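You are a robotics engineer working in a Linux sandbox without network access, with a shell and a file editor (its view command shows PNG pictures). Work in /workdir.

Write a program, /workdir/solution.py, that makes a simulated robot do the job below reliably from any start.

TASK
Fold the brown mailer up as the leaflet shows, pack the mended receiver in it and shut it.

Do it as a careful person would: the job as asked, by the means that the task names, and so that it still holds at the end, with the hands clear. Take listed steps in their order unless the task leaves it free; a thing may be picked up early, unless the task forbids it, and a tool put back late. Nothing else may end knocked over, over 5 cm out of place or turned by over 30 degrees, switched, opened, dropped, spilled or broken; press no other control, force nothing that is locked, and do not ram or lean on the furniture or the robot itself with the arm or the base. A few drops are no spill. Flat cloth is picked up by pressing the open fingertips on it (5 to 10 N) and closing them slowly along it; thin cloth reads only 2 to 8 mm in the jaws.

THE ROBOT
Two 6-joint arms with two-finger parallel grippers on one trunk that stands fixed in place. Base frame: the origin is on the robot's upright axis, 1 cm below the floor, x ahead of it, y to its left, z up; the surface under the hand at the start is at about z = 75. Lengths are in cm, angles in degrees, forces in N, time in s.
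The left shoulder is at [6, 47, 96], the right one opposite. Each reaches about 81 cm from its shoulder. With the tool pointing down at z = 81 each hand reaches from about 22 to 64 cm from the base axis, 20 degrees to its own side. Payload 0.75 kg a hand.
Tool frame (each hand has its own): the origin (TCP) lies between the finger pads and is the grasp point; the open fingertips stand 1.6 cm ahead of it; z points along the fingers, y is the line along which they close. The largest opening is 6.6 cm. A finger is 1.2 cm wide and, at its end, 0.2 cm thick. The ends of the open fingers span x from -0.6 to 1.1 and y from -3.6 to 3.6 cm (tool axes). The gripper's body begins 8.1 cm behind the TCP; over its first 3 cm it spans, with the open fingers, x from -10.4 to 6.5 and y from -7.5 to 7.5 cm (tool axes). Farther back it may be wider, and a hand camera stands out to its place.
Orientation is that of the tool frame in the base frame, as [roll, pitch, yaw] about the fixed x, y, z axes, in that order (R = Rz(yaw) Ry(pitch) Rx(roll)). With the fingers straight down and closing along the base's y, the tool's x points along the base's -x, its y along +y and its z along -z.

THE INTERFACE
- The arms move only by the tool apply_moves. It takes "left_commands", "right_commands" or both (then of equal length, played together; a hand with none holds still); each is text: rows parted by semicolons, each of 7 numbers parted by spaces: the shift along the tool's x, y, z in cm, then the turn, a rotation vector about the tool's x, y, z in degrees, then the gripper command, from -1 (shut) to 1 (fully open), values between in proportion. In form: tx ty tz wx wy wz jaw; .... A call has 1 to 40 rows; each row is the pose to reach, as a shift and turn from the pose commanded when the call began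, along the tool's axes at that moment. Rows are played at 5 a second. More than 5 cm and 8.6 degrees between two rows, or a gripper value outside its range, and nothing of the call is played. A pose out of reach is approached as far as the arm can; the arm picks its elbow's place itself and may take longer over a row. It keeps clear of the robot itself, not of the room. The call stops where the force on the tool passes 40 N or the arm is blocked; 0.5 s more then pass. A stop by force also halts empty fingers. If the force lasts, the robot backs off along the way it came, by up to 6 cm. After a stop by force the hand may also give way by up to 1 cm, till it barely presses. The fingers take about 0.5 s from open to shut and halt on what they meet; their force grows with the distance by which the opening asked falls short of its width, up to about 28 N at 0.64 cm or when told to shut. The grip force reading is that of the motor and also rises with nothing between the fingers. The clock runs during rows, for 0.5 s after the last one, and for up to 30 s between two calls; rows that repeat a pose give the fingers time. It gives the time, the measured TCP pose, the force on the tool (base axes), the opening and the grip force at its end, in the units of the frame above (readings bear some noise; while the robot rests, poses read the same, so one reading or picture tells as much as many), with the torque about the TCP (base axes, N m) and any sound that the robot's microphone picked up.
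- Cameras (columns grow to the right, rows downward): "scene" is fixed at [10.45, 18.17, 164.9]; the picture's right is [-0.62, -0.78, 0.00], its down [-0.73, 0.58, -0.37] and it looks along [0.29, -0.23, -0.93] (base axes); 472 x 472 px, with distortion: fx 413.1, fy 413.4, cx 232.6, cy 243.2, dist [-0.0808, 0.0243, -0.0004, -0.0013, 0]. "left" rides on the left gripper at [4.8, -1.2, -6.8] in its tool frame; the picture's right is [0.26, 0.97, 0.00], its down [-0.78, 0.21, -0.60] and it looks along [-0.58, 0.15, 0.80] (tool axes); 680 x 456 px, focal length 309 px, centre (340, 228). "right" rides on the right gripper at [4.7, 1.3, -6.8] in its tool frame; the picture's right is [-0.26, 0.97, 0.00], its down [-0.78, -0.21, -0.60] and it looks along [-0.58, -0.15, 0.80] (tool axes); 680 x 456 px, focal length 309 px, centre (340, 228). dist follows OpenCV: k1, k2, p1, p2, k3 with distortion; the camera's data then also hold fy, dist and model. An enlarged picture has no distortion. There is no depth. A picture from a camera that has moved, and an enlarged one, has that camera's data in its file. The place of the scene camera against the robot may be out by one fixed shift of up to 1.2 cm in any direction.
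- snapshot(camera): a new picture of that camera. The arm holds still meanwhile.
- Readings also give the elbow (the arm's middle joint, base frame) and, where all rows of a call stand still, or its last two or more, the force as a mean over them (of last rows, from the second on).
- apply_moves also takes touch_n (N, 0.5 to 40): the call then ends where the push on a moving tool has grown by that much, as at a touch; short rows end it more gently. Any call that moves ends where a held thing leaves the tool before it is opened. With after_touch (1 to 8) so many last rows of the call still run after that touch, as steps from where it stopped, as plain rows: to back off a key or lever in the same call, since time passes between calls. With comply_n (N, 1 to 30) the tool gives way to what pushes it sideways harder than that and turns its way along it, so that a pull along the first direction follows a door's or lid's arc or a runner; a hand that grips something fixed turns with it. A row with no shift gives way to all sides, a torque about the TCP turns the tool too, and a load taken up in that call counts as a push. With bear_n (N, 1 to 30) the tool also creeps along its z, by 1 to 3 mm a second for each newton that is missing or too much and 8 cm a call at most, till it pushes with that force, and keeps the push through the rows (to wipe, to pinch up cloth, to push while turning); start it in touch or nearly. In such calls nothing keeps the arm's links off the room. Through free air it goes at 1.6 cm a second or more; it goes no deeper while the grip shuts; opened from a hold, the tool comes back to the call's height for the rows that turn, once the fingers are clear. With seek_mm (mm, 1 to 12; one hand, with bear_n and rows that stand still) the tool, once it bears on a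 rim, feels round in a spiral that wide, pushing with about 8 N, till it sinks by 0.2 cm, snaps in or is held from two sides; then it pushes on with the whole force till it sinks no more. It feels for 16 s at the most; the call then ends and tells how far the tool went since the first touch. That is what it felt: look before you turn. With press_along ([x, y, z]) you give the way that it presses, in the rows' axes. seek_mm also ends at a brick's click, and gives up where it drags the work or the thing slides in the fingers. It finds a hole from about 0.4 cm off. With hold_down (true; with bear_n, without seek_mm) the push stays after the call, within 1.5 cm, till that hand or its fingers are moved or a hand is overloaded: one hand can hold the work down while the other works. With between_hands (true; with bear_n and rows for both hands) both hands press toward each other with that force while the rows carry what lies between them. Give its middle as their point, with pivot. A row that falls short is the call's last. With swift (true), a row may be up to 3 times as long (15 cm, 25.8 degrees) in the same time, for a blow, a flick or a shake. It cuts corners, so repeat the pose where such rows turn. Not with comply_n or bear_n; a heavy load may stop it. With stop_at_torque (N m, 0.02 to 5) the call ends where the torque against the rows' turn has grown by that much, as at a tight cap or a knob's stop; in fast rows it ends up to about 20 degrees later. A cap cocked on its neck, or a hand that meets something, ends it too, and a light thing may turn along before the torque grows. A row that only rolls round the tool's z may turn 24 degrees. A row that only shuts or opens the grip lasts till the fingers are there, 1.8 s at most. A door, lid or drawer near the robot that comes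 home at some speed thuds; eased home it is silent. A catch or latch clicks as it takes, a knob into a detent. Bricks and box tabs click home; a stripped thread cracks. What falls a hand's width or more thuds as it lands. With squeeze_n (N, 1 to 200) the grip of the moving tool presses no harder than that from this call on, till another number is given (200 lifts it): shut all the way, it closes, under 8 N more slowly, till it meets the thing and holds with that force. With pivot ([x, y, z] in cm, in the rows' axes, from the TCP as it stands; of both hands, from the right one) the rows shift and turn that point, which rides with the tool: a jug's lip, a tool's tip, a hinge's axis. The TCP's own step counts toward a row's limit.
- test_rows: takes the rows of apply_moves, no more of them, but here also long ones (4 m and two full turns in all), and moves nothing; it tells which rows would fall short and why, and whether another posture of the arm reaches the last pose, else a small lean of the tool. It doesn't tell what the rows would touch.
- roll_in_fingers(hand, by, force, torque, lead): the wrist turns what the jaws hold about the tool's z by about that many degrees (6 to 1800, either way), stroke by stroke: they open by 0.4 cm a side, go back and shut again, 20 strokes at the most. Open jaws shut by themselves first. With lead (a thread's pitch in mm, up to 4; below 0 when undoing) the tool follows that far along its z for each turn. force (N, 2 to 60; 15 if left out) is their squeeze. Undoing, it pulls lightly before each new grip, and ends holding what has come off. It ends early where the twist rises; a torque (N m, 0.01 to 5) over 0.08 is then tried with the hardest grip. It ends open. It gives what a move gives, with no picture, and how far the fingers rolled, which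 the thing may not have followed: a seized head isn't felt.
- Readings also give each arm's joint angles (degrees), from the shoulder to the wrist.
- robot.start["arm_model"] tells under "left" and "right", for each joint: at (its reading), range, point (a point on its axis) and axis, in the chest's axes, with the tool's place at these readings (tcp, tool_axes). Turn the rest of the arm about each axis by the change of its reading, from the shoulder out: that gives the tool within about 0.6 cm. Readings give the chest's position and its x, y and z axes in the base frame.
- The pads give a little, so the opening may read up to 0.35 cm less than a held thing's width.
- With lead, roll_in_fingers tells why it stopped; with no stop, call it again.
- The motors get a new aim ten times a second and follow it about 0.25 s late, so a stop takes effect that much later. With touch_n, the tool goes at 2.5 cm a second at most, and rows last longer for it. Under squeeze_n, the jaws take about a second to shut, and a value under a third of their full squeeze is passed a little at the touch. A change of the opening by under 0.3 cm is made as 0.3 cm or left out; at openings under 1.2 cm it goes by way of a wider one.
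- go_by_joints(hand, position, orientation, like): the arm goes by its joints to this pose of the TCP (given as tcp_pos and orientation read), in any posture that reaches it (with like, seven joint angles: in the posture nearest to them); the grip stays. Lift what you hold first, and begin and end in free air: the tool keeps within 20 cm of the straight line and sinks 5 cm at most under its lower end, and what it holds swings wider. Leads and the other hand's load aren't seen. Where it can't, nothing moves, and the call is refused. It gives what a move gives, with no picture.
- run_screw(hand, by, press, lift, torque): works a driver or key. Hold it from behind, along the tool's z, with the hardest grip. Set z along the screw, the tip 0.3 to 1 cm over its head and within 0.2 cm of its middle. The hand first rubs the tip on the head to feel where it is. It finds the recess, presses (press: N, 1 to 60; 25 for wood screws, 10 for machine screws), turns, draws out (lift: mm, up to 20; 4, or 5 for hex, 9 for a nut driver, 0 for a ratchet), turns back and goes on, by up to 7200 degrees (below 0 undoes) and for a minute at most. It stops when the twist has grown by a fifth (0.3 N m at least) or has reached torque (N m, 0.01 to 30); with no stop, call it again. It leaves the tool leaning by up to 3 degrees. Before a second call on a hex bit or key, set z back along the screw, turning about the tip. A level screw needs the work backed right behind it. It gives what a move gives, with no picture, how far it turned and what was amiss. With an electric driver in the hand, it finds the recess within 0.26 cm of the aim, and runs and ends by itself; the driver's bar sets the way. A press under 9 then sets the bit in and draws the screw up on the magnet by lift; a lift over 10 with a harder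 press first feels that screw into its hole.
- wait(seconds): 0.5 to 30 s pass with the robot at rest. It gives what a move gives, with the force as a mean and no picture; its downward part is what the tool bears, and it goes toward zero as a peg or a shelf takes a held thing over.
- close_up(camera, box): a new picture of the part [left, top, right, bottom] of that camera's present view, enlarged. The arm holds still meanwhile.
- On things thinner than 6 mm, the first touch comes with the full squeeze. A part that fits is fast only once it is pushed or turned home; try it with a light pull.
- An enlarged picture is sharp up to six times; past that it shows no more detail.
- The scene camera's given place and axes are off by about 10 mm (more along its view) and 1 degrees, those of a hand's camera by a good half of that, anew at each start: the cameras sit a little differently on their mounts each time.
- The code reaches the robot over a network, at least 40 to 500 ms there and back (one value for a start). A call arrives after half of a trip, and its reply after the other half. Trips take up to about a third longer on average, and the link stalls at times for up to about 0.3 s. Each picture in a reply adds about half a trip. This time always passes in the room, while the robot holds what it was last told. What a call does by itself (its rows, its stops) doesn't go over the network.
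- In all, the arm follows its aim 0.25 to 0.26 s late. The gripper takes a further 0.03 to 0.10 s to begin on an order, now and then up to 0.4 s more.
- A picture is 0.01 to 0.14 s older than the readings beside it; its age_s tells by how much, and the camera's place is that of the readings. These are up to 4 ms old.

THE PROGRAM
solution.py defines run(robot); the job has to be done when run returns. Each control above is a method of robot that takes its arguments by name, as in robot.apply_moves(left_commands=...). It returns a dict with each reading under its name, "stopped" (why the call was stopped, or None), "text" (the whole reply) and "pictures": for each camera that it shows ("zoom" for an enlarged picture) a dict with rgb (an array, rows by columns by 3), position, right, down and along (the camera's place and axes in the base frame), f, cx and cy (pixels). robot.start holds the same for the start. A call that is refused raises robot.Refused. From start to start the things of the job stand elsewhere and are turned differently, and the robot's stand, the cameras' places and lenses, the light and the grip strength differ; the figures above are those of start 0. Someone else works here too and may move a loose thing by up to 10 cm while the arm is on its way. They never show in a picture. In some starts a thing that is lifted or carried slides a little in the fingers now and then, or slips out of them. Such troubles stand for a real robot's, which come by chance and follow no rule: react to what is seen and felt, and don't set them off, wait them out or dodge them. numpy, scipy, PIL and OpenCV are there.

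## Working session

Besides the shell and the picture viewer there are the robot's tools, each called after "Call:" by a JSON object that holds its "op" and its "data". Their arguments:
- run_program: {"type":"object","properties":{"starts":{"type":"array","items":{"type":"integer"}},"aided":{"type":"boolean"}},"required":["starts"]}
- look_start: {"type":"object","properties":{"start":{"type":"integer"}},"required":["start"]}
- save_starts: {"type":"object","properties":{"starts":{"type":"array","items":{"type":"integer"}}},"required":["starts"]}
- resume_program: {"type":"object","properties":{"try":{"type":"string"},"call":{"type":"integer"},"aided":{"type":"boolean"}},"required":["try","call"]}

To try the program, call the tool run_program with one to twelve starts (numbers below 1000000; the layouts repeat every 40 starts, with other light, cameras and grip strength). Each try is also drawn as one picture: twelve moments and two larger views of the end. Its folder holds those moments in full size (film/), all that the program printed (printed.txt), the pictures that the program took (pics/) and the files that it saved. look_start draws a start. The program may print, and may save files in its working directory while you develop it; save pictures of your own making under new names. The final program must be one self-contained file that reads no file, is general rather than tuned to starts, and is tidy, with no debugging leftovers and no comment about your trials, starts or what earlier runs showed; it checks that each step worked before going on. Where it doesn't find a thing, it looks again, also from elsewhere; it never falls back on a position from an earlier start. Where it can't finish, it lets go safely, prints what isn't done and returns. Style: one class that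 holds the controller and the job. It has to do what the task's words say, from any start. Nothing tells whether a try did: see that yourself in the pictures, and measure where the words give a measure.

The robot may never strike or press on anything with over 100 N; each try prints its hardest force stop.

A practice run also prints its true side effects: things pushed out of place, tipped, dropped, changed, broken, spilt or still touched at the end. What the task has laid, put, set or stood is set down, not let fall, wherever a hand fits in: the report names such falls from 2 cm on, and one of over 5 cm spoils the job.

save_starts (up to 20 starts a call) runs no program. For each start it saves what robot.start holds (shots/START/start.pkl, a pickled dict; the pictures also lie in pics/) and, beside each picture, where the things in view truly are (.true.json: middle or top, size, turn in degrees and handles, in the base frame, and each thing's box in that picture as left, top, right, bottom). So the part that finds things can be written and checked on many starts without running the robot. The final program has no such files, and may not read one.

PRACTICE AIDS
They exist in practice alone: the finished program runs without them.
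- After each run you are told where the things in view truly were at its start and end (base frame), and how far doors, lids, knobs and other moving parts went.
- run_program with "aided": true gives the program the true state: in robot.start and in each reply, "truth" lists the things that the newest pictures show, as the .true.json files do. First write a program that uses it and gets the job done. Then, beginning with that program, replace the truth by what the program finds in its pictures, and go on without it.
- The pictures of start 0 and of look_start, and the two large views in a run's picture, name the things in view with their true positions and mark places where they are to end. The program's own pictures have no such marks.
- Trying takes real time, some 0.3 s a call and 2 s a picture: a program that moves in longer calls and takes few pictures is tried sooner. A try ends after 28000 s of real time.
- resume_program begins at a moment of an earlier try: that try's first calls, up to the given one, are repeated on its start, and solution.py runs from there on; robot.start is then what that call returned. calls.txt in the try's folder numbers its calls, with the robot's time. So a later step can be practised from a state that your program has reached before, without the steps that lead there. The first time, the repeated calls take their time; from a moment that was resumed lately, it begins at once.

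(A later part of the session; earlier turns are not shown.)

```bash
cd /workdir && cat dev/job.py
```

```text
from prim import *
def moment(k,a): return k*np.interp(a,[0,10,30,55,140],[0,55,70,45,50])
def wall_pose(h,sv,a):
    s=S[h]
    if sv<0: return rz(-s*np.interp(a,[0,60],[12,22]))@lean(h,np.interp(a,[0,40,140],[61,58,45]),0,-90)
    flat=lambda a:rv(U,a-90)@lean(h,55,0)
    return mix(a,[0,35,90,135],[rz(12*s)@lean(h,61,0,-90),flat(42),flat(80),rz(45*s)@lean(h,42,0)])
def wall_way(h,sv,a,u=6.7,k=0,back=0,rad=0,r=4.1,off=None):
    s=S[h]; d=sv*V; R=wall_pose(h,sv,a); M=k*moment(.28,a)/r
    off=.2+(.45*np.sin(np.radians(a)) if sv<0 else 0)
    return W(A(u*s,5.15*sv,.15)+r*radial(d,a)-off*radial(d,a+90)-back*R[:,2],R,1,-s,M*(radial(d,a+90)-rad*radial(d,a)))
def crack_wall(g,h,sv,rep):
    s=S[h]; R=lean(h,61,0,-90); f=-s
    c=A(7.99*s,7.2*sv,.15); Q=start_flap(g,h,c,s*U,4.69,lean(h,0,0,-90),6,rep,top=38)
    g.go(**{h:[edge_way(c,s*U,4.69,15,.7,Q,1),edge_way(c,s*U,4.69,15,.7,Q,1,0,0,.8)]}); rep('dug')
    g.go(**{h:[W(A(13.4*s,7.9*sv,1.2),R,1,f)]}); g.go(**{h:[W(A(13.2*s,7.9*sv,.5),R,1,f),W(A(11.5*s,8.1*sv,.5),R,1,f),W(A(9.5*s,8.8*sv,.5),R,1,f),W(A(7.8*s,9.2*sv,.6),wall_pose(h,sv,0),1,f)]},step=.4); rep('in')
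    for a in (15,35,55,72):
        w=wall_way(h,sv,a,8.0,1); w['F']=w['F']-s*5*U; g.go(**{h:w},step=.4); rep(a)
    g.go(**{h:[wall_way(h,sv,a,u) for a,u in ((55,8.2),(35,8.5),(20,8.8))]+[wall_way(h,sv,20,8.8,back=7)]},step=.8); rep('down')
def lift_wall(g,h,sv,angles,rep):
    for a in angles:
        g.go(**{h:wall_way(h,sv,a,np.interp(a,[8,30],[7.2,6.9]),k=min(1,a/60),rad=np.interp(a,[50,90],[0,.9]))},step=.5,hold=0); rep(a)
def press_wall(g,h,sv,rep,wait):
    g.go(**{h:W(F=g.F[h]-10*Z-3*sv*V)}); g.call('wait',seconds=wait); rep('pressed')
    g.go(**{h:[wall_way(h,sv,a,k=max(0,a-80)/55) for a in (135,120,105,90,68)]},step=.8); rep('rel')
    g.go(**{h:wall_way(h,sv,68,back=11)})
def set_wall(g,h,sv,rep):
    g.go(**{h:[wall_way(h,sv,24,back=9),wall_way(h,sv,24,back=4)]},step=2); g.go(**{h:wall_way(h,sv,24)},step=.8); rep('in')
    for a in (40,55,70,85,100,115,130,140):
        g.go(**{h:wall_way(h,sv,a,k=min(1,(a-35)/45),rad=.9)},step=.5,hold=0); rep(a)
def reporter(g,h,lim=2.2):
    def rep(t):
        e=g.now(h)[0]-g.des[h][0]; g.log(t,e.round(1),g.angles())
        if np.linalg.norm(e)>lim: g.look('off'); raise RuntimeError('off')
    return rep
def flap_way(c,d,a,r,off,R,f,j=1,push=0,tang=0):
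    return W(c+r*radial(d,a)-off*radial(d,a+90),R,j,f,-push*radial(d,a)+tang*radial(d,a+90))
def plant(g,h,c,d,L,R,push,rep,j=1):
    """set the outer finger's inner face against the edge of a flat flap"""
    f=np.sign(R[:,1]@d); z0=(.21*abs(R[2,1])+.49*abs(R[2,0])-.15)*Z
    g.go(**{h:[W(c+(L+.6)*d+4*Z,R,j,f,0),W(c+(L+.4)*d+Z,R,j,f)]},step=3)
    g.go(**{h:[W(c+(L+.3)*d+z0,R,j,f),W(F=-2*Z),W(c+L*d+z0,R,j,f,-push*d-1.5*Z)]},step=.3); rep('planted')
    return f,z0
def edge_way(c,d,L,a,depth,R,j,push=0,tang=0,out=0):
    """the flap's edge lies on the outer finger's inner face, depth above its tip; once they are parallel the tip bears on the flap"""
    f=np.sign(R[:,1]@d); e=radial(d,a); n=radial(d,a+90); z=R[:,2] if R[:,2]@n<0 and a<130 else -e
    return W(c+(L+out)*e-.15*n+depth*z,R,j,f,-push*e+tang*n)
def start_flap(g,h,c,d,L,R0,M,rep,j=1,depth=.7,top=45):
    """R0: upright tool with the jaws along d"""
    tilt=lambda t:rv(np.cross(d,Z),t)@R0; push=max(5,1.7*M/L)
    plant(g,h,c,d,L,tilt(-10),push,rep,j)
    g.go(**{h:[edge_way(c,d,L,a,0,tilt(t),j,push,M/L*min(1,a/10)) for a,t in ((10,-10),(20,-7),(29,-3))]},step=.2,turn=3); rep('first')
    R=tilt(-18); f=np.sign(R[:,1]@d)
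    g.go(**{h:[edge_way(c,d,L,16,0,tilt(-8),j,1),edge_way(c,d,L,10,0,tilt(-14),j,0,0,.6),W(c+(L+.4)*d,R,j,f),W(c+(L-.3)*d,R,j,f,-3*d)]},step=.5); rep('under')
    g.go(**{h:[edge_way(c,d,L,a,depth,R,j,3,k*M/L) for a,k in ((14,1),(30,1),(top,.7))]},step=.25); rep('second')
    return R
def front_wall(g,h,rep):
    s=S[h]; c=A(2.2*s,-5.15,.15); d=-V; j=.4
    R=start_flap(g,h,c,d,5.3,lean(h,0,0),20,rep,j)
    for a in (65,90,115,135,150):
        R=lean(h,np.interp(a,[75,120],[0,25]),-15); g.go(**{h:edge_way(c,d,5.3,a,np.interp(a,[60,100],[.7,1.1]),R,j,2,2.3)},step=.4,hold=0); rep(a)
    g.go(**{h:W(F=g.F[h]-10*Z)}); g.call('wait',seconds=10); rep('pressed'); g.look('pressed')
    g.go(**{h:[edge_way(c,d,5.3,a,1.1,R,j,0,max(0,a-80)/20) for a in (135,120,105,90,70)]},step=.8); rep('rel')
    g.go(**{h:W(g.des[h][0]+5*Z)})
def shift(g,h,x,y,yaw):
    """drag with the holding hand"""
    p,R=g.now(h); p[2]=g.des[h][0][2]; R=g.des[h][1]; g.go(**{h:W(F=-9*Z)})
    g.reframe(A(x,y,g.o[2]),rz(yaw)); e=p-g.des[h][0]
    g.go(**{h:W(p,R,F=-9*Z+2.5*unit(e))},step=.8)
    g.go(**{h:W(A(*g.now(h)[0][:2],p[2]),F=-5*Z)}); free(g,h,3)
def crack_wing(g,h,rep):
    s=S[h]; c=A(7.21*s,16.2,.15); Q=start_flap(g,h,c,s*U,4.36,lean(h,0,0,-90),12,rep,top=42)
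    g.go(**{h:[edge_way(c,s*U,4.36,17,.7,Q,1),edge_way(c,s*U,4.36,17,.7,Q,1,0,0,.8)]}); rep('dug')
def wing_way(h,a,u=9,k=0,back=0,r=10.3,z=.35):
    s=S[h]; R=rv(U,.85*a)@lean(h,60,0,-90)
    return W(A(u*s,5.15,.15)+r*radial(V,a)+z*radial(V,a+90)-back*R[:,2],R,1,-s,k*moment(.28,a)/r*radial(V,a+90))
def lift_by_wing(g,h,rep,top=75):
    g.go(**{h:wing_way(h,0,12.5,z=1)}); g.go(**{h:[wing_way(h,0,12),wing_way(h,0,10.2),wing_way(h,2)]},step=.4); rep('in')
    for a in (15,35,55,top): g.go(**{h:wing_way(h,a,k=1)},step=.8); rep(a)
    g.go(**{h:[wing_way(h,a) for a in (55,35,22)]+[wing_way(h,22,17)]},step=1.5); rep('out')
def lid_way(h,a,u=6.2,k=0,back=0,r=9.3,off=.25,rad=0):
    s=S[h]; R=rv(U,np.interp(a,[0,75,115],[0,62,75]))@lean(h,np.interp(a,[5,30],[61,72]),0,-90)
    return W(A(u*s,5.15,.15)+r*radial(V,a)-off*radial(V,a+90)-back*R[:,2],R,np.interp(a,[25,50],[1,0]),-s,k*moment(.28,a)/r*(radial(V,a+90)-rad*radial(V,a)))
def lift_by_wing(g,h,rep,top=82):
    g.go(**{h:wing_way(h,0,12.5,z=1)}); g.go(**{h:[wing_way(h,0,12),wing_way(h,0,10.2),wing_way(h,2,8.7)]},step=.4); rep('in')
    g.go(**{h:[wing_way(h,a,u,k=1) for a,u in ((15,8.6),(35,8.4),(55,8.3))]},step=.8); rep('one')
    g.go(**{h:[wing_way(h,a) for a in (35,15)]+[lid_way(h,5,9)]},step=1.5); rep('down')
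    g.go(**{h:lid_way(h,5)},step=.6); rep('in')
    for a in (20,35,50,65,top): g.go(**{h:lid_way(h,a,k=1)},step=.8,hold=0); rep(a)
    g.go(**{h:[lid_way(h,a) for a in (65,45,25)]+[lid_way(h,25,17)]},step=1.5); rep('out')
def set_lid_wall(g,h,rep):
    g.go(**{h:[lid_way(h,22,17),lid_way(h,22,12)]},step=2); g.go(**{h:lid_way(h,22)},step=1); rep('in')
    for a in (40,55,70,85,100,115,130,145,155):
        g.go(**{h:lid_way(h,a,k=min(1,(a-35)/45),rad=.5)},step=.8,hold=0); rep(a)
    g.call('wait',seconds=10); g.look('pressed')
    g.go(**{h:[lid_way(h,a,k=max(0,a-80)/55) for a in (135,120,105,90,72)]},step=1.2); rep('rel')
    g.go(**{h:lid_way(h,72,17)})
def back_way(h,a,u=5.5,k=0,r=10.5,off=.6):
    s=S[h]; R=rv(U,np.interp(a,[30,80],[30,0]))@lean(h,np.interp(a,[20,40,100,150],[66,75,70,52]),0,-90)
    return W(A(u*s,5.15,.15)+r*radial(V,a)-off*radial(V,a+90),R,-1,0,k*moment(.28,a)/r*radial(V,a+90))
def set_lid_wall(g,h,rep):
    g.go(**{h:[back_way(h,30,18),back_way(h,21,13)]},step=2); g.go(**{h:back_way(h,21)},step=1); rep('in')
    for a in (40,70,100,130,145,160):
        g.go(**{h:[back_way(h,b,k=np.clip((b-35)/45,0,1)) for b in (a-15,a)]},step=.8,hold=0); rep(a)
    g.call('wait',seconds=10); g.look('pressed')
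    g.go(**{h:[back_way(h,a,k=max(0,a-80)/55) for a in (135,120,105,90,72)]},step=1.2); rep('rel')
    g.go(**{h:back_way(h,72,17)})
def back_way(h,a,u=5.5,k=0,off=.35):
    s=S[h]; R=lean(h,np.interp(a,[45,90,150],[66,62,45]),np.interp(a,[45,80,140],[30,35,0]),0); r=np.interp(a,[60,150],[9.5,8.5])
    return W(A(u*s,5.15,.15)+r*radial(V,a)-off*radial(V,a+90),R,-1,0,k*moment(.28,a)/r*(radial(V,a+90)-.5*radial(V,a)))
def set_lid_wall(g,h,rep):
    g.go(**{h:[lid_way(h,22,17),lid_way(h,22,12)]},step=2); g.go(**{h:lid_way(h,22)},step=1); rep('in')
    g.go(**{h:[lid_way(h,a,k=min(1,(a-35)/45),rad=.5) for a in (40,55,70,85,100,112)]},step=.8); rep('one')
    g.go(**{h:[lid_way(h,a) for a in (90,70,45)]+[lid_way(h,45,15),back_way(h,40,15),back_way(h,40)]},step=1.5); rep('behind')
    for a in (70,100,130,145,158):
        g.go(**{h:[back_way(h,b,k=np.clip((b-55)/55,0,1)) for b in (a-15,a)]},step=.8,hold=0); rep(a)
    g.call('wait',seconds=10); g.look('pressed')
    g.go(**{h:[back_way(h,a,k=max(0,a-80)/55) for a in (135,120,105,90,68)]},step=1.2); rep('rel')
    g.go(**{h:back_way(h,68,17)})
def ear_way(h,sv,a,k=0,back=0,r=3.6,z=2.4):
    s=S[h]; e=lambda a:np.cos(np.radians(a))*s*U-np.sin(np.radians(a))*sv*V
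    R=rz(-s*sv*np.interp(a,[0,160],[-10,8]))@lean(h,52,0,-90); off=np.interp(a,[0,50,90,160],[.9,.5,.3,.6])
    return W(A(7.99*s,5.3*sv,z)+r*e(a)-off*e(a+90)-back*R[:,2],R,-1,0,k*moment(.085,a)/r*e(a+90))
def fold_ear(g,h,sv,rep,top=160):
    g.go(**{h:[ear_way(h,sv,-28,back=6),ear_way(h,sv,-28)]},step=2); rep('behind')
    for a in (30,60,90,120,top): g.go(**{h:[ear_way(h,sv,b,1) for b in (a-15,a)]},step=.5,hold=0); rep(a)
    g.go(**{h:[ear_way(h,sv,a) for a in (135,110,85,65)]+[ear_way(h,sv,65,back=8)]},step=1); rep('out')
def ear_way(h,sv,a,k=0,back=0,z=2.0):
    s=S[h]; e=lambda a:np.cos(np.radians(a))*s*U-np.sin(np.radians(a))*sv*V; r=np.interp(a,[0,60,120],[3.3,3.3,3.7])
    R=rz(-s*(np.interp(a,[0,60,110],[-10,0,18]) if sv>0 else np.interp(a,[0,160],[10,-6])))@lean(h,52,0,-90); off=np.interp(a,[0,50,90,160],[.9,.5,.3,.6])
    return W(A(7.99*s,np.interp(a,[0,40,100,160],[5.3,4.9,5.2,5.6])*sv,z)+r*e(a)-off*e(a+90)-back*R[:,2],R,-1,0,k*moment(.085,a)/r*e(a+90))
def hold_in(g,h,u,v,R,F=15,j=1):
    p=A(u,v,1); up=p-8*R[:,2]
    g.go(**{h:[W(A(*g.des[h][0][:2],max(8.5,g.des[h][0][2])),F=0),W(up+A(9*S[h],-3,0),R,j),W(up),W(p)]},step=3); g.go(**{h:[W(A(u,v,.4)),W(F=-F*Z)]},step=.3)
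def free_in(g,h):
    p,R=g.des[h]; g.go(**{h:[W(F=0),W(p-9*R[:,2])]},step=2)
def ear_way(h,sv,a,k=0,back=0,z=2.2):
    s=S[h]; e=lambda a:np.cos(np.radians(a))*s*U-np.sin(np.radians(a))*sv*V; r=np.interp(a,[0,60,120],[3.3,3.3,3.6])
    R=lean(h,52,np.interp(a,[0,60,110],[12,0,-25]) if sv>0 else np.interp(a,[0,160],[-12,6]),-100 if sv>0 else -90); off=np.interp(a,[0,50,90,160],[.9,.5,.3,.6])
    return W(A(7.99*s,np.interp(a,[0,40,100,160],[5.3,4.9,5.2,5.6])*sv,z)+r*e(a)-off*e(a+90)-back*R[:,2],R,-1,0,k*moment(.085,a)/r*e(a+90))
def ear_way(h,sv,a,k=0,back=0):
    s=S[h]; e=lambda a:np.cos(np.radians(a))*s*U-np.sin(np.radians(a))*sv*V; r=np.interp(a,[0,60,120],[3.5,3.4,3.6]); z=np.interp(a,[0,35,90,150],[1.0,1.25,2.0,1.6])
    R=lean(h,50,np.interp(a,[0,45,110],[32,12,-25]) if sv>0 else np.interp(a,[0,60,160],[-25,-8,6]),-100 if sv>0 else -90); off=np.interp(a,[0,50,90,160],[.6,.45,.3,.6])
    return W(A(7.99*s,np.interp(a,[0,40,100,160],[5.2,5.1,5.3,5.4])*sv,z)+r*e(a)-off*e(a+90)-back*R[:,2],R,-1,0,k*moment(.085,a)/r*e(a+90))

def reporter(g,h,lim=2.2,only=None):
    def rep(t):
        e=g.now(h)[0]-g.des[h][0]; a=g.angles()
        if only: a=' '.join(w for w in a.split() if '=' not in w or w.split('=')[0] in only.split())
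        g.log(t,e.round(1),a)
        if np.linalg.norm(e)>lim: g.look('off'); raise RuntimeError('off')
    return rep
def crack_side(g,h,rep):
    s=S[h]; d=s*U; c=A(8.32*s,-2.3,.15); R=start_flap(g,h,c,d,11.0,lean(h,0,0,-90),15,rep,j=0,top=40)
    g.go(**{h:[edge_way(c,d,11,a,np.interp(a,[40,80],[.7,1.2]),R,0,1,1.2) for a in (55,70,85)]},step=.8); rep('up')
    g.go(**{h:[edge_way(c,d,11,a,1.2,R,0,1) for a in (70,55,40)]+[edge_way(c,d,11,30,0,R,0,0,0,1),W(A(20*s,-2.3,13))]},step=1.5); rep('down')
def roll_side(g,h,rep):
    s=S[h]; d=s*U; c=A(8.32*s,-.5,.15); c2=A(8.1*s,-.5,5.6)
    up=lambda a:flap_way(c,d,a,np.interp(a,[50,90],[9.6,9.8]),.4,lean(h,np.interp(a,[50,92],[55,30]),0,-90),0,-1,.5,.7*(a>50))
    g.go(**{h:[W(A(23*s,-.5,8),up(0)['R'],-1),up(15)]},step=2); rep('behind')
    g.go(**{h:[up(a) for a in (30,45,60,75,92)]},step=.8,hold=0); rep('up')
    for b in (115,135,155,175):
        R=lean(h,np.interp(b,[92,150],[30,0]),np.interp(b,[115,175],[0,-28]),-90); g.go(**{h:flap_way(c2,d,b,4.3,.4,R,0,-1,0,2)},step=.5,hold=0); rep(b)
    f=-np.sign(R[:,1]@d)
    g.go(**{h:flap_way(c2,d,175,4.3,.4,R,f,1,0,2)}); rep('open')
    for b in (195,215): g.go(**{h:flap_way(c2,d,b,4.3,.4,R,f,1,0,2)},step=.5); rep(b)
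    g.look('over'); return R
def two_tips(h,inner,outer,v,fwd,F=0,less=0):
    """inner, outer: (outward distance, height) of the two fingertips"""
    e=A(*outer)-inner; m=(A(*outer)+inner)/2
    return W(A(m[0]*S[h],v,m[1]),rv(U,-fwd)@lean(h,np.degrees(np.arctan2(-e[1],e[0])),0,-90),max(np.hypot(*e)-less,0)/3.3-1,0,F)
def roll_side(g,h,rep):
    s=S[h]; d=s*U; v=-2; c=A(8.32*s,v,.15); c2=A(8.1*s,v,5.5)
    def up(a):
        R=lean(h,55,0,-90); return flap_way(c,d,a,np.interp(a,[50,90],[9.3,9.3]),.25,R,-np.sign(R[:,1]@d),np.interp(a,[20,75],[-1,.4]),.8,.7*(a>50))
    f=up(0)['f']
    g.go(**{h:[W(A(23*s,v,8),up(0)['R'],-1),up(15)]},step=2); rep('behind')
    g.go(**{h:[up(a) for a in (30,45,60,75,92)]},step=.8,hold=0); rep('up')
    for b in (120,145,165): g.go(**{h:flap_way(c2,d,b,3.9,.2,lean(h,np.interp(b,[92,165],[55,38]),0,-90),f,.7,0,2)},step=.5,hold=0); rep(b)
    for b in (180,195,210,225,240,255,270):
        a=np.radians(b); inner=A(7.64,5.4)+3.1*A(np.cos(a),np.sin(a))+.15*A(np.sin(a),-np.cos(a))
        g.go(**{h:two_tips(h,inner,(8.45,2.3),v,np.interp(b,[190,240],[0,-20]),-3*np.cos(a)**2*Z)},step=.4,turn=4); rep((b,g.r[h+'_finger_gap'],g.r[h+'_grip_force']))
        if b in (195,240): g.look('b')
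    g.go(**{h:W(j=-1)},hold=4); rep((b,g.r[h+'_finger_gap'],g.r[h+'_grip_force']))
    g.go(**{h:[W(j=-.2,n=3),W(g.des[h][0]-6*g.des[h][1][:,2])]}); rep('off')
def grip_front(g,h,u=3.2,F=8):
    s=S[h]; R=lean(h,30,0); p=A(u*s,-5.3,2.4)
    g.go(**{h:[W(A(*g.des[h][0][:2],max(8.5,g.des[h][0][2])),F=0),W(A(14*s,-5.5,9),R,0),W(p-7*R[:,2]-.3*V)]},step=3); g.go(**{h:[W(p-.3*V)]},step=1)
    g.go(**{h:[W(p,j=-1,n=5),W(F=-F*Z)]},hold=2)
def drop_front(g,h):
    p,R=g.des[h]; g.go(**{h:[W(F=0),W(j=0,n=3),W(p-7*R[:,2])]},step=2)
def erect_back(g,h,rep):
    g.go(**{h:[back_way(h,66,17),back_way(h,66)]},step=2.5); g.go(**{h:[back_way(h,a) for a in (85,102)]},step=.8,hold=3); rep('erect')
    g.go(**{h:[back_way(h,76),back_way(h,76,17)]},step=1.5); rep('erected')
def dig(g,h,c,d,L,R0,M,top,rep,j=-.2):
    """R0: upright tool with the jaws along d"""
    tilt=lambda a:rv(np.cross(d,Z),-10+.7*a)@R0; push=max(6,1.7*M/L)
    plant(g,h,c,d,L,tilt(0),push,rep,j)
    g.go(**{h:[edge_way(c,d,L,a,0,tilt(a),j,push,M/L*np.interp(a,[0,10,30,55],[0,.8,1,.6])) for a in np.linspace(0,top,6)[1:]]},step=.25,turn=3); rep('first')
    g.go(**{h:[edge_way(c,d,L,top/2,0,tilt(top/2),j,1.5),edge_way(c,d,L,top/3,0,tilt(top/3),j,0,0,.9)]},step=.5); rep('dug')
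def crack_side(g,h,rep):
    s=S[h]; d=s*U; dig(g,h,A(13.8*s,-2.3,.15),d,5.53,lean(h,0,0,-90),13,52,rep)
    c=A(8.32*s,-2.3,.15); R=lean(h,58,0,-90); f=np.sign(R[:,1]@d)
    w=lambda a,r=7.4,k=0:flap_way(c,d,a,r,-.25,R,f,1,0,k*moment(.2,a)/r)
    g.go(**{h:w(3,12.3)}); g.go(**{h:[w(0,11.8),w(0,7.8)]},step=.6); rep('in')
    for a in (15,30,50,70,90): g.go(**{h:w(a,k=1)},step=.6,hold=0); rep(a)
    g.go(**{h:[w(70),w(50),w(32),w(28,13.5)]},step=1.5); rep('down')
def fold_ear(g,h,sv,rep,top=155,wait=6):
    g.go(**{h:[ear_way(h,sv,-28,back=6),ear_way(h,sv,-28)]},step=2)
    g.go(**{h:[ear_way(h,sv,a,1) for a in (*range(0,top,15),top)]},step=.5); rep('ear'); g.call('wait',seconds=wait)
    g.go(**{h:[ear_way(h,sv,a) for a in (135,110,85,65)]+[ear_way(h,sv,65,back=8)]},step=1); rep('out')
def tip_box(g,h,a):
    p,R=g.des[h]; Q=rv(-U,a); c=A(0,5.15,0); return W(c+Q@(p-c),Q@R,F=0)
def side_wall(g,h,rep):
    s=S[h]; o=OTHER[h]; d=s*U; v=-2; c=A(8.32*s,v,.15); c2=A(8.3*s,v,5.5); R=lean(h,55,0,-90); f=-np.sign(R[:,1]@d)
    up=lambda a,r=None:flap_way(c,d,a,r or np.interp(a,[5,35],[10.3,8.9]),.25,R,f,np.interp(a,[25,75],[-1,.4]),0,moment(.2,a)/9)
    home=W(*g.des[o]); F=g.F[o]
    g.go(**{h:[W(A(23*s,v,8),R,-1),up(4,12.5)]},step=2)
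    g.go(**{o:[W(F=0),tip_box(g,o,13)]}); g.go(**{h:[up(4.5),up(14)]},step=.6); g.go(**{o:[home,W(F=F)]}); rep('under')
    for a in (30,45,60,75,92): g.go(**{h:up(a)},step=.8,hold=0); rep(a)
    for b in (120,145,165): g.go(**{h:flap_way(c2,d,b,3.7,.25,lean(h,np.interp(b,[92,165],[55,38]),0,-90),f,.7,0,3)},step=.5,hold=0); rep(b)
    for b in (180,195,210,225,240,255,270):
        a=np.radians(b); inner=A(7.64,5.4)+3.1*A(np.cos(a),np.sin(a))+.15*A(np.sin(a),-np.cos(a))
        g.go(**{h:two_tips(h,inner,(8.45,2.3),v,np.interp(b,[190,240],[0,-20]),-3*np.cos(a)**2*Z)},step=.4,turn=4); rep((b,g.r[h+'_finger_gap'],g.r[h+'_grip_force']))
        if b in (240,): g.look('b')
    g.go(**{h:W(j=-1)},hold=4); rep((b,g.r[h+'_finger_gap'],g.r[h+'_grip_force']))
    g.go(**{h:[W(j=-.2,n=3),W(g.des[h][0]-6*g.des[h][1][:,2],rv(V,8*s)@g.des[h][1])]}); rep('off')
def tilt_front(g,h,a):
    p,R=g.des[h]; Q=rv(U,a); c=A(0,-5.2,.1); return W(c+Q@(p-c),Q@R)
def under_lid(g,h,rep):
    o=OTHER[h]; grip_front(g,o,F=2); home=W(*g.des[o])
    g.go(**{h:[W(A(20*S[h],12,9),lid_way(h,0)['R'],1),lid_way(h,5,13.5)]},step=2.5)
    g.go(**{o:tilt_front(g,o,25)}); rep('tilted'); g.look('tilted')
    g.go(**{h:lid_way(h,5)},step=.8); rep('in')
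    g.go(**{o:home}); drop_front(g,o); rep('dropped')
    R=rz(-20*S[o])@lean(o,30,0); p=A(1.5*S[o],-.3,1.5)
    g.go(**{o:[W(p-7*R[:,2],R,-.25),W(p)]},step=2); g.go(**{o:[W(p-1.1*Z),W(F=-14*Z)]},step=.4); rep('held')
    for a in (20,35,50,65,77): g.go(**{h:lid_way(h,a,k=1)},step=.8,hold=0); rep(a); assert ang(g,"BW")>a-18
    g.go(**{h:[lid_way(h,a) for a in (65,45,25)]}); rep('down')
    free_in(g,o); hold(g,o,15*S[o],0,lean(o,35,0),15)
def set_lid_wall(g,h,rep,wait=30):
    g.go(**{h:[lid_way(h,a,k=min(1,(a-35)/45),rad=.5) for a in (40,55,70,85,100,112)]},step=.8); rep('one')
    g.go(**{h:[lid_way(h,a) for a in (90,70,45)]+[lid_way(h,45,15),back_way(h,40,15),back_way(h,40)]},step=1.5); rep('behind')
    g.go(**{h:[back_way(h,b,k=np.clip((b-55)/55,0,1)) for b in (55,70,85,100,115,130,145,158)]},step=.8); rep('over')
    g.call('wait',seconds=wait); rep('pressed')
    g.go(**{h:[back_way(h,a,k=max(0,a-80)/55) for a in (135,120,105,90,68)]},step=1.2); rep('rel')
    g.go(**{h:back_way(h,68,17)})
def lid_way(h,a,u=6.2,k=0,back=0,r=9.3,off=.25,rad=0):
    s=S[h]; R=rv(U,np.interp(a,[0,75,115],[0,62,75]))@rz(-s*np.interp(a,[25,60],[8,0]))@lean(h,np.interp(a,[5,30],[61,72]),0,-90)
    return W(A(u*s,5.15,.15)+r*radial(V,a)-off*radial(V,a+90)-back*R[:,2],R,np.interp(a,[25,50],[1,0]),-s,k*moment(.28,a)/r*(radial(V,a+90)-rad*radial(V,a)))
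def grip_front(g,h,u=3.2,F=8,out=30):
    s=S[h]; R=lean(h,out,0); p=A(u*s,-5.3,2.4)
    g.go(**{h:[W(A(*g.des[h][0][:2],max(8.5,g.des[h][0][2])),F=0),W(A(14*s,-5.5,9),R,0),W(p-7*R[:,2]-.3*V)]},step=3); g.go(**{h:[W(p-.3*V)]},step=1)
    g.go(**{h:[W(p,j=-1,n=5),W(F=-F*Z)]},hold=2)
def tilt_front(g,h,a):
    p,R=g.des[h]; Q=rv(-U,14); c=A(0,25.15,0); return W(c+Q@(p-c),Q@R,F=0)
def ear_way(h,sv,a,k=0,back=0):
    s=S[h]; e=lambda a:np.cos(np.radians(a))*s*U-np.sin(np.radians(a))*sv*V; r=np.interp(a,[0,60,120],[3.5,3.4,3.6]); z=np.interp(a,[0,35,90,150],[1.0,1.25,2.0,1.6])
    R=lean(h,50,np.interp(a,[0,45,110],[22,10,-25]) if sv>0 else np.interp(a,[0,60,160],[-25,-8,6]),-95 if sv>0 else -90); off=np.interp(a,[0,50,90,160],[.6,.45,.3,.6])
    return W(A(7.99*s,np.interp(a,[0,40,100,160],[5.2,5.1,5.3,5.4])*sv,z)+r*e(a)-off*e(a+90)-back*R[:,2],R,-1,0,k*moment(.085,a)/r*e(a+90))
def press_top(g,h,rep):
    s=S[h]; R=rv(U,20)@lean(h,6,0,-90)
    g.go(**{h:[W(A(7.85*s,-1.5,7.2),R),W(j=-.9,n=3)]},step=2.5); g.go(**{h:[W(A(7.85*s,-1.5,5.7)),W(F=-15*Z)]},step=.4,hold=3); rep('top')
    g.go(**{h:[W(F=0),W(A(9*s,-2,9)),W(A(18*s,-2,10))]},step=2.5)
def side_wall(g,h,rep):
    s=S[h]; o=OTHER[h]; d=s*U; v=-2; c=A(8.32*s,v,.15); c2=A(8.3*s,v,5.5); R=lean(h,53,0,-90); f=-np.sign(R[:,1]@d)
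    up=lambda a,r=None:flap_way(c,d,a,r or np.interp(a,[5,30],[10.3,8.7]),.25,R,f,np.interp(a,[25,75],[-1,.4]),0,moment(.2,a)/9)
    home=W(*g.des[o]); F=g.F[o]
    g.go(**{h:[W(A(23*s,v,8),R,-1),up(4,12.5)]},step=2)
    g.go(**{o:[W(F=0),tip_box(g,o,13)]}); g.go(**{h:[up(4.5),up(14)]},step=.6); g.go(**{o:[home,W(F=F)]}); rep('under')
    g.go(**{h:[up(a) for a in (30,45,60,75,92)]},step=.8,hold=0); rep('up')
    g.go(**{h:[flap_way(c2,d,b,3.7,.25,lean(h,np.interp(b,[92,165],[55,38]),0,-90),f,.7,0,3) for b in (120,145,165)]},step=.5,hold=0); rep('over')
    def w(b):
        a=np.radians(b); inner=A(7.64,5.4)+3.1*A(np.cos(a),np.sin(a))+.15*A(np.sin(a),-np.cos(a))
        return two_tips(h,inner,(8.45,2.3),v,np.interp(b,[190,240],[0,-20]),-3*np.cos(a)**2*Z)
    g.go(**{h:[w(b) for b in (180,195,210,225,240)]},step=.4,turn=4); rep('rolled')
    w=lambda t,gap,j:W(A(s*(8.47-gap/2),v,2.3+gap/2*np.sin(np.radians(t))),rv(U,20)@lean(h,t,0,-90),j,F=-2*Z)
    g.go(**{h:w(-3,2.3,2.3/3.3-1)},turn=4)
    for t,gap in ((-3,1.8),(2,1.3),(-2,1)):
        g.go(**{h:w(t,gap,-1)},turn=2,hold=2,squeeze_n=12); rep((t,g.r[h+'_finger_gap']))
    g.go(**{h:[W(j=-.3,n=3,F=0),W(A(7.9*s,v-1,7.2),rv(U,20)@lean(h,6,0,-90))]},squeeze_n=200); rep('off')
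    press_top(g,h,rep)
def latch_side(g,h,rep):
    s=S[h]; v=-2
    def w(b):
        a=np.radians(b); inner=A(7.64,5.4)+3.1*A(np.cos(a),np.sin(a))+.15*A(np.sin(a),-np.cos(a))
        return two_tips(h,inner,(8.45,2.3),v,np.interp(b,[190,240],[0,-20]),-3*np.cos(a)**2*Z)
    g.go(**{h:[w(b) for b in (180,195,210,225,240)]},step=.4,turn=4); rep('rolled')
    w=lambda t,gap,j,z=2.3,F=2:W(A(s*(8.47-gap/2),v,z+gap/2*np.sin(np.radians(t))),rv(U,20)@lean(h,t,0,-90),j,F=-F*Z)
    g.go(**{h:w(-3,2.3,2.3/3.3-1)},turn=4)
    g.go(**{h:[w(-3,1.8,-1),W(n=3),w(2,1.3,-1)]},turn=2,hold=2,squeeze_n=12); rep(g.r[h+'_finger_gap'])
    g.go(**{h:[w(-2,1,-1),w(-2,1,-1,1.7,16)]},turn=2,hold=2); rep(g.r[h+'_finger_gap'])
    g.go(**{h:[w(0,1,-1,2,3),W(j=-.3,n=3,F=0),W(A(7.9*s,v-1,7.2),rv(U,20)@lean(h,8,0,-90))]},squeeze_n=200); rep('off')
    press_top(g,h,rep)
def reroll(g,h,rep):
    g.go(**{h:[W(A(18*S[h],0,12)),two_tips(h,(11.5,10.5),(15.5,5.7),-2,0),two_tips(h,(8.2,7.3),(12.2,2.5),-2,0)]},step=2)
    g.go(**{h:[two_tips(h,(6,7),(10,2.4),-2,0),two_tips(h,(4.5,6),(8.45,2.3),-2,0)]},step=.6); rep('up')
    latch_side(g,h,rep)
LIDC=A(0,5.15,5.46)
def tuck_point(lam,tau,d,off=0): return LIDC+9.94*radial(V,90+lam)+d*radial(V,90+lam+tau)+off*radial(V,lam+tau)
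def tuck_grip(h,tau,j,back=0,lam=6):
    s=S[h]; R=rv(U,lam+tau)@frame(-s*U,-s*V)
    return W(tuck_point(lam,tau,2.7)+s*(4.2+back)*U,R,j)
def flap_turn(h,a,k=0,back=0):
    s=S[h]; e=lambda a:np.cos(np.radians(a))*s*U-np.sin(np.radians(a))*V; r=3.5
    R=rz(-s*np.interp(a,[0,50,120],[-12,0,28]))@lean(h,72,0,-90); off=np.interp(a,[0,50,90,160],[.6,.45,.3,.6])
    return W(A(7.21*s,np.interp(a,[0,40,100,150],[4.5,4.2,4.6,4.9]),10.4)+r*e(a)-off*e(a+90)-back*R[:,2],R,-1,0,k*moment(.16,a)/r*e(a+90))
def close_way(h,lam,tau,k=1,off=.4,d=2.8):
    s=S[h]; t=lam+tau; R=rv(U,np.interp(t,[60,180],[-25,55]))@lean(h,58,0,-90)
    return W(tuck_point(lam,tau,d,off)+3.5*s*U,R,-1,0,-k*3*radial(V,t))
def tuck_grip(h,tau,j,back=0,lam=6):
    s=S[h]; R=rv(U,lam+tau)@frame(-s*U,s*V)
    return W(tuck_point(lam,tau,2.7)+s*(4.2+back)*U,R,j)
def joints(g,h,p,R): Rw=g.M@R; return ik(h,g.o+g.M@p-Rw@TIP,Rw)
def pack(g,h,rep):
    t=g.T['mended receiver']; c=g.M.T@(A(*t['centre'])-g.o); d=g.M.T@rz(t['yaw'])@V; a=np.degrees(np.arctan2(d[1],d[0]))-90
    R0=lean(h,0,-19,90); best=None
    for b in (a,a+180):
        R=rz(b)@R0; p=A(*c[:2],1.65)+R[:,2]; q=joints(g,h,p,R); g.log(b,q)
        if q is not None and abs(q[5])<165 and (best is None or abs(q[5]+110)<best[0]): best=(abs(q[5]+110),p,R)
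    _,p,R=best
    g.go(**{h:[W(g.des[h][0]+4*Z),W(p+8*Z,lean(h,0,0),1),W(p+6*Z,R),W(p+3*Z)]},step=3); g.go(**{h:[W(p)]},step=.8); rep('at'); g.snap(h)
    g.go(**{h:W(j=-1)},hold=5,squeeze_n=14); rep(g.r[h+'_finger_gap'])
    p2=A(0,.1,1.95)+R0[:,2]
    g.go(**{h:[W(p+9*Z),W(A(22,p[1]-3,10),R0),W(A(21,-3,9)),W(p2-7*R0[:,2])]},step=2.5); g.look('over')
    g.go(**{h:[W(p2),W(F=-3*Z)]},step=.8); g.look('in')
    g.go(**{h:[W(j=.75,n=3,F=0),W(p2-8*R0[:,2]),W(A(18,-4,12)),W(R=lean(h,30,0))]},squeeze_n=200); g.look('packed')
def crease_tuck(g,h,rep,top=110):
    s=S[h]
    g.go(**{h:[W(A(20*s,0,16)),tuck_grip(h,0,0,9),tuck_grip(h,0,0)]},step=2); g.go(**{h:W(j=-1)},hold=3); rep(g.r[h+'_finger_gap'])
    for t in (40,80,top): g.go(**{h:[tuck_grip(h,b,-1) for b in (t-20,t)]}); rep(t)
    g.look('tuck')
    g.go(**{h:[tuck_grip(h,b,-1) for b in (90,70,55)]+[W(j=-.4,n=3),tuck_grip(h,55,-.4,10)]}); rep('off')
def fold_wing(g,h,rep,wait=4):
    g.go(**{h:[flap_turn(h,-25,back=7),flap_turn(h,-25)]},step=2)
    g.go(**{h:[flap_turn(h,a,1) for a in range(0,151,15)]},step=.5); rep('wing'); g.call('wait',seconds=wait)
    g.go(**{h:[flap_turn(h,a) for a in (135,110,85,65)]+[flap_turn(h,65,back=8)]},step=1); rep('out')
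def back_stop(h,u=1.5,off=.4): return W(A(u*S[h],5.3+off,3.3),lean(h,62,38,0),-1,0,0)
def close_way(h,lam,tau,k=1,off=.4,d=2.3,u=1.5):
    s=S[h]; t=lam+tau; R=rv(U,np.interp(t,[60,180],[-20,55]))@lean(h,50,0,0)
    return W(tuck_point(lam,tau,d,off)+u*s*U,R,-1,0,-k*4.5*radial(V,lam+90))
def back_stop(h,u=.5,off=.4,F=0): return W(A(u*S[h],5.3+off,3.3),lean(h,54,36,0),-1,0,-F*V)
def close_way(h,lam,tau,k=1,off=.4,d=2.3,u=2):
    s=S[h]; t=lam+tau; z=lean(h,np.interp(t,[60,120,180],[55,60,63]),np.interp(t,[60,120,150,180],[15,0,-15,-44]))[:,2]
    return W(tuck_point(lam,tau,d,off)+u*s*U,frame(z,-s*radial(V,t)),-1,0,-k*4.5*radial(V,lam+90))
def back_stop(h,u=.5,off=.4,F=0): return W(A(u*S[h],5.3+off,3.3),lean(h,54,39,0),-1,0,-F*V)
def close_way(h,lam,tau,k=1,d=2.3,u=2.5,spin=90):
    s=S[h]; t=lam+tau; R=lean(h,np.interp(t,[60,180],[55,62]),np.interp(t,[60,120,150,180],[15,0,-10,-36]),spin); n=radial(V,t)
    return W(tuck_point(lam,tau,d,.15+.49*abs(n@R[:,0])+.21*abs(n@R[:,1]))+u*s*U,R,-1,0,-k*4.5*radial(V,lam+90))
def close_way(h,lam,tau,k=1,d=2.3,u=2.5,off=0):
    s=S[h]; t=lam+tau; R=rv(U,np.interp(t,[60,180],[5,27]))@lean(h,4,0,-90); n=radial(V,t)
    return W(tuck_point(lam,tau,d,off+.15+.49*abs(n@R[:,0]))+u*s*U,R,.2,0,-k*4.5*radial(V,lam+90))
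def close_lid(g,h,rep):
    o=OTHER[h]; s=S[h]
    g.go(**{o:[W(A(-19*s,0,9)),back_stop(o,16,2.5),back_stop(o,.5,1.6)]},step=2.5); g.go(**{o:back_stop(o)},step=.5)
    w=close_way(h,5,40,0); g.go(**{h:[W(A(18*s,0,21)),W(w['p']+2*Z,w['R'],.2),w]},step=2.5); g.look('ready')
    for l,t in ((5,65),(8,90),(25,106),(45,110),(55,111),(62,111),(68,108),(74,104)):
        g.go(**{h:close_way(h,l,t)},step=.6,hold=0); rep((l,t))
        if l in (62,74): g.look('l')
def grip_front(g,h,u=3.2,F=8,out=30,z=2.4):
    s=S[h]; R=lean(h,out,0); p=A(u*s,-5.3,z)
    g.go(**{h:[W(A(*g.des[h][0][:2],max(8.5,g.des[h][0][2])),F=0),W(A(14*s,-5.5,9),R,0),W(p-7*R[:,2]-.3*V)]},step=3); g.go(**{h:[W(p-.3*V)]},step=1)
    g.go(**{h:[W(p,j=-1,n=5),W(F=-F*Z)]},hold=2)
def close_lid(g,h,rep):
    o=OTHER[h]; s=S[h]
    g.go(**{o:[W(A(-19*s,0,9)),W(A(-14*s,9,5),lean(o,45,10),-1),W(A(-3*s,8,3.5),lean(o,52,28))]},step=2.5); g.go(**{o:back_stop(o)},step=.5)
    w=close_way(h,5,40,0); g.go(**{h:[W(A(18*s,0,21)),W(w['p']+2*Z,w['R'],.2),w]},step=2.5); g.look('ready')
    for l,t in ((5,65),(8,90),(25,106),(45,110),(55,111),(62,111),(68,108),(74,104)):
        g.go(**{h:close_way(h,l,t)},step=.6,hold=0); rep((l,t))
        if l in (62,74): g.look('l')
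def ridge_way(h,lam,tau,fwd,gap=None,F=0,d=3.3,out=10):
    """near fingertip on the tuck, far one on the lid"""
    R=rv(U,-fwd)@lean(h,out,0); B=tuck_point(lam,tau,d,.15); e=radial(V,-fwd); n=radial(V,lam)
    gap=gap or ((LIDC-B)@n+.15)/(e@n)
    return W(B+e*gap/2+.5*S[h]*U,R,gap/3.3-1,0,F)
def lid_press(h,lam,fwd,gap,F,a=2.4,out=10):
    R=rv(U,-fwd)@lean(h,out,0); e=radial(V,-fwd)
    return W(LIDC+(9.94-a)*radial(V,90+lam)+.15*radial(V,lam)-e*gap/2+.5*S[h]*U,R,gap/3.3-1,0,-F*Z)
def carry(g,h,x,y,yaw):
    p,R=g.des[h]; g.go(**{h:W(F=0)}); g.reframe(A(x,y,g.o[2]),rz(yaw)); g.go(**{h:W(p,R)})
```

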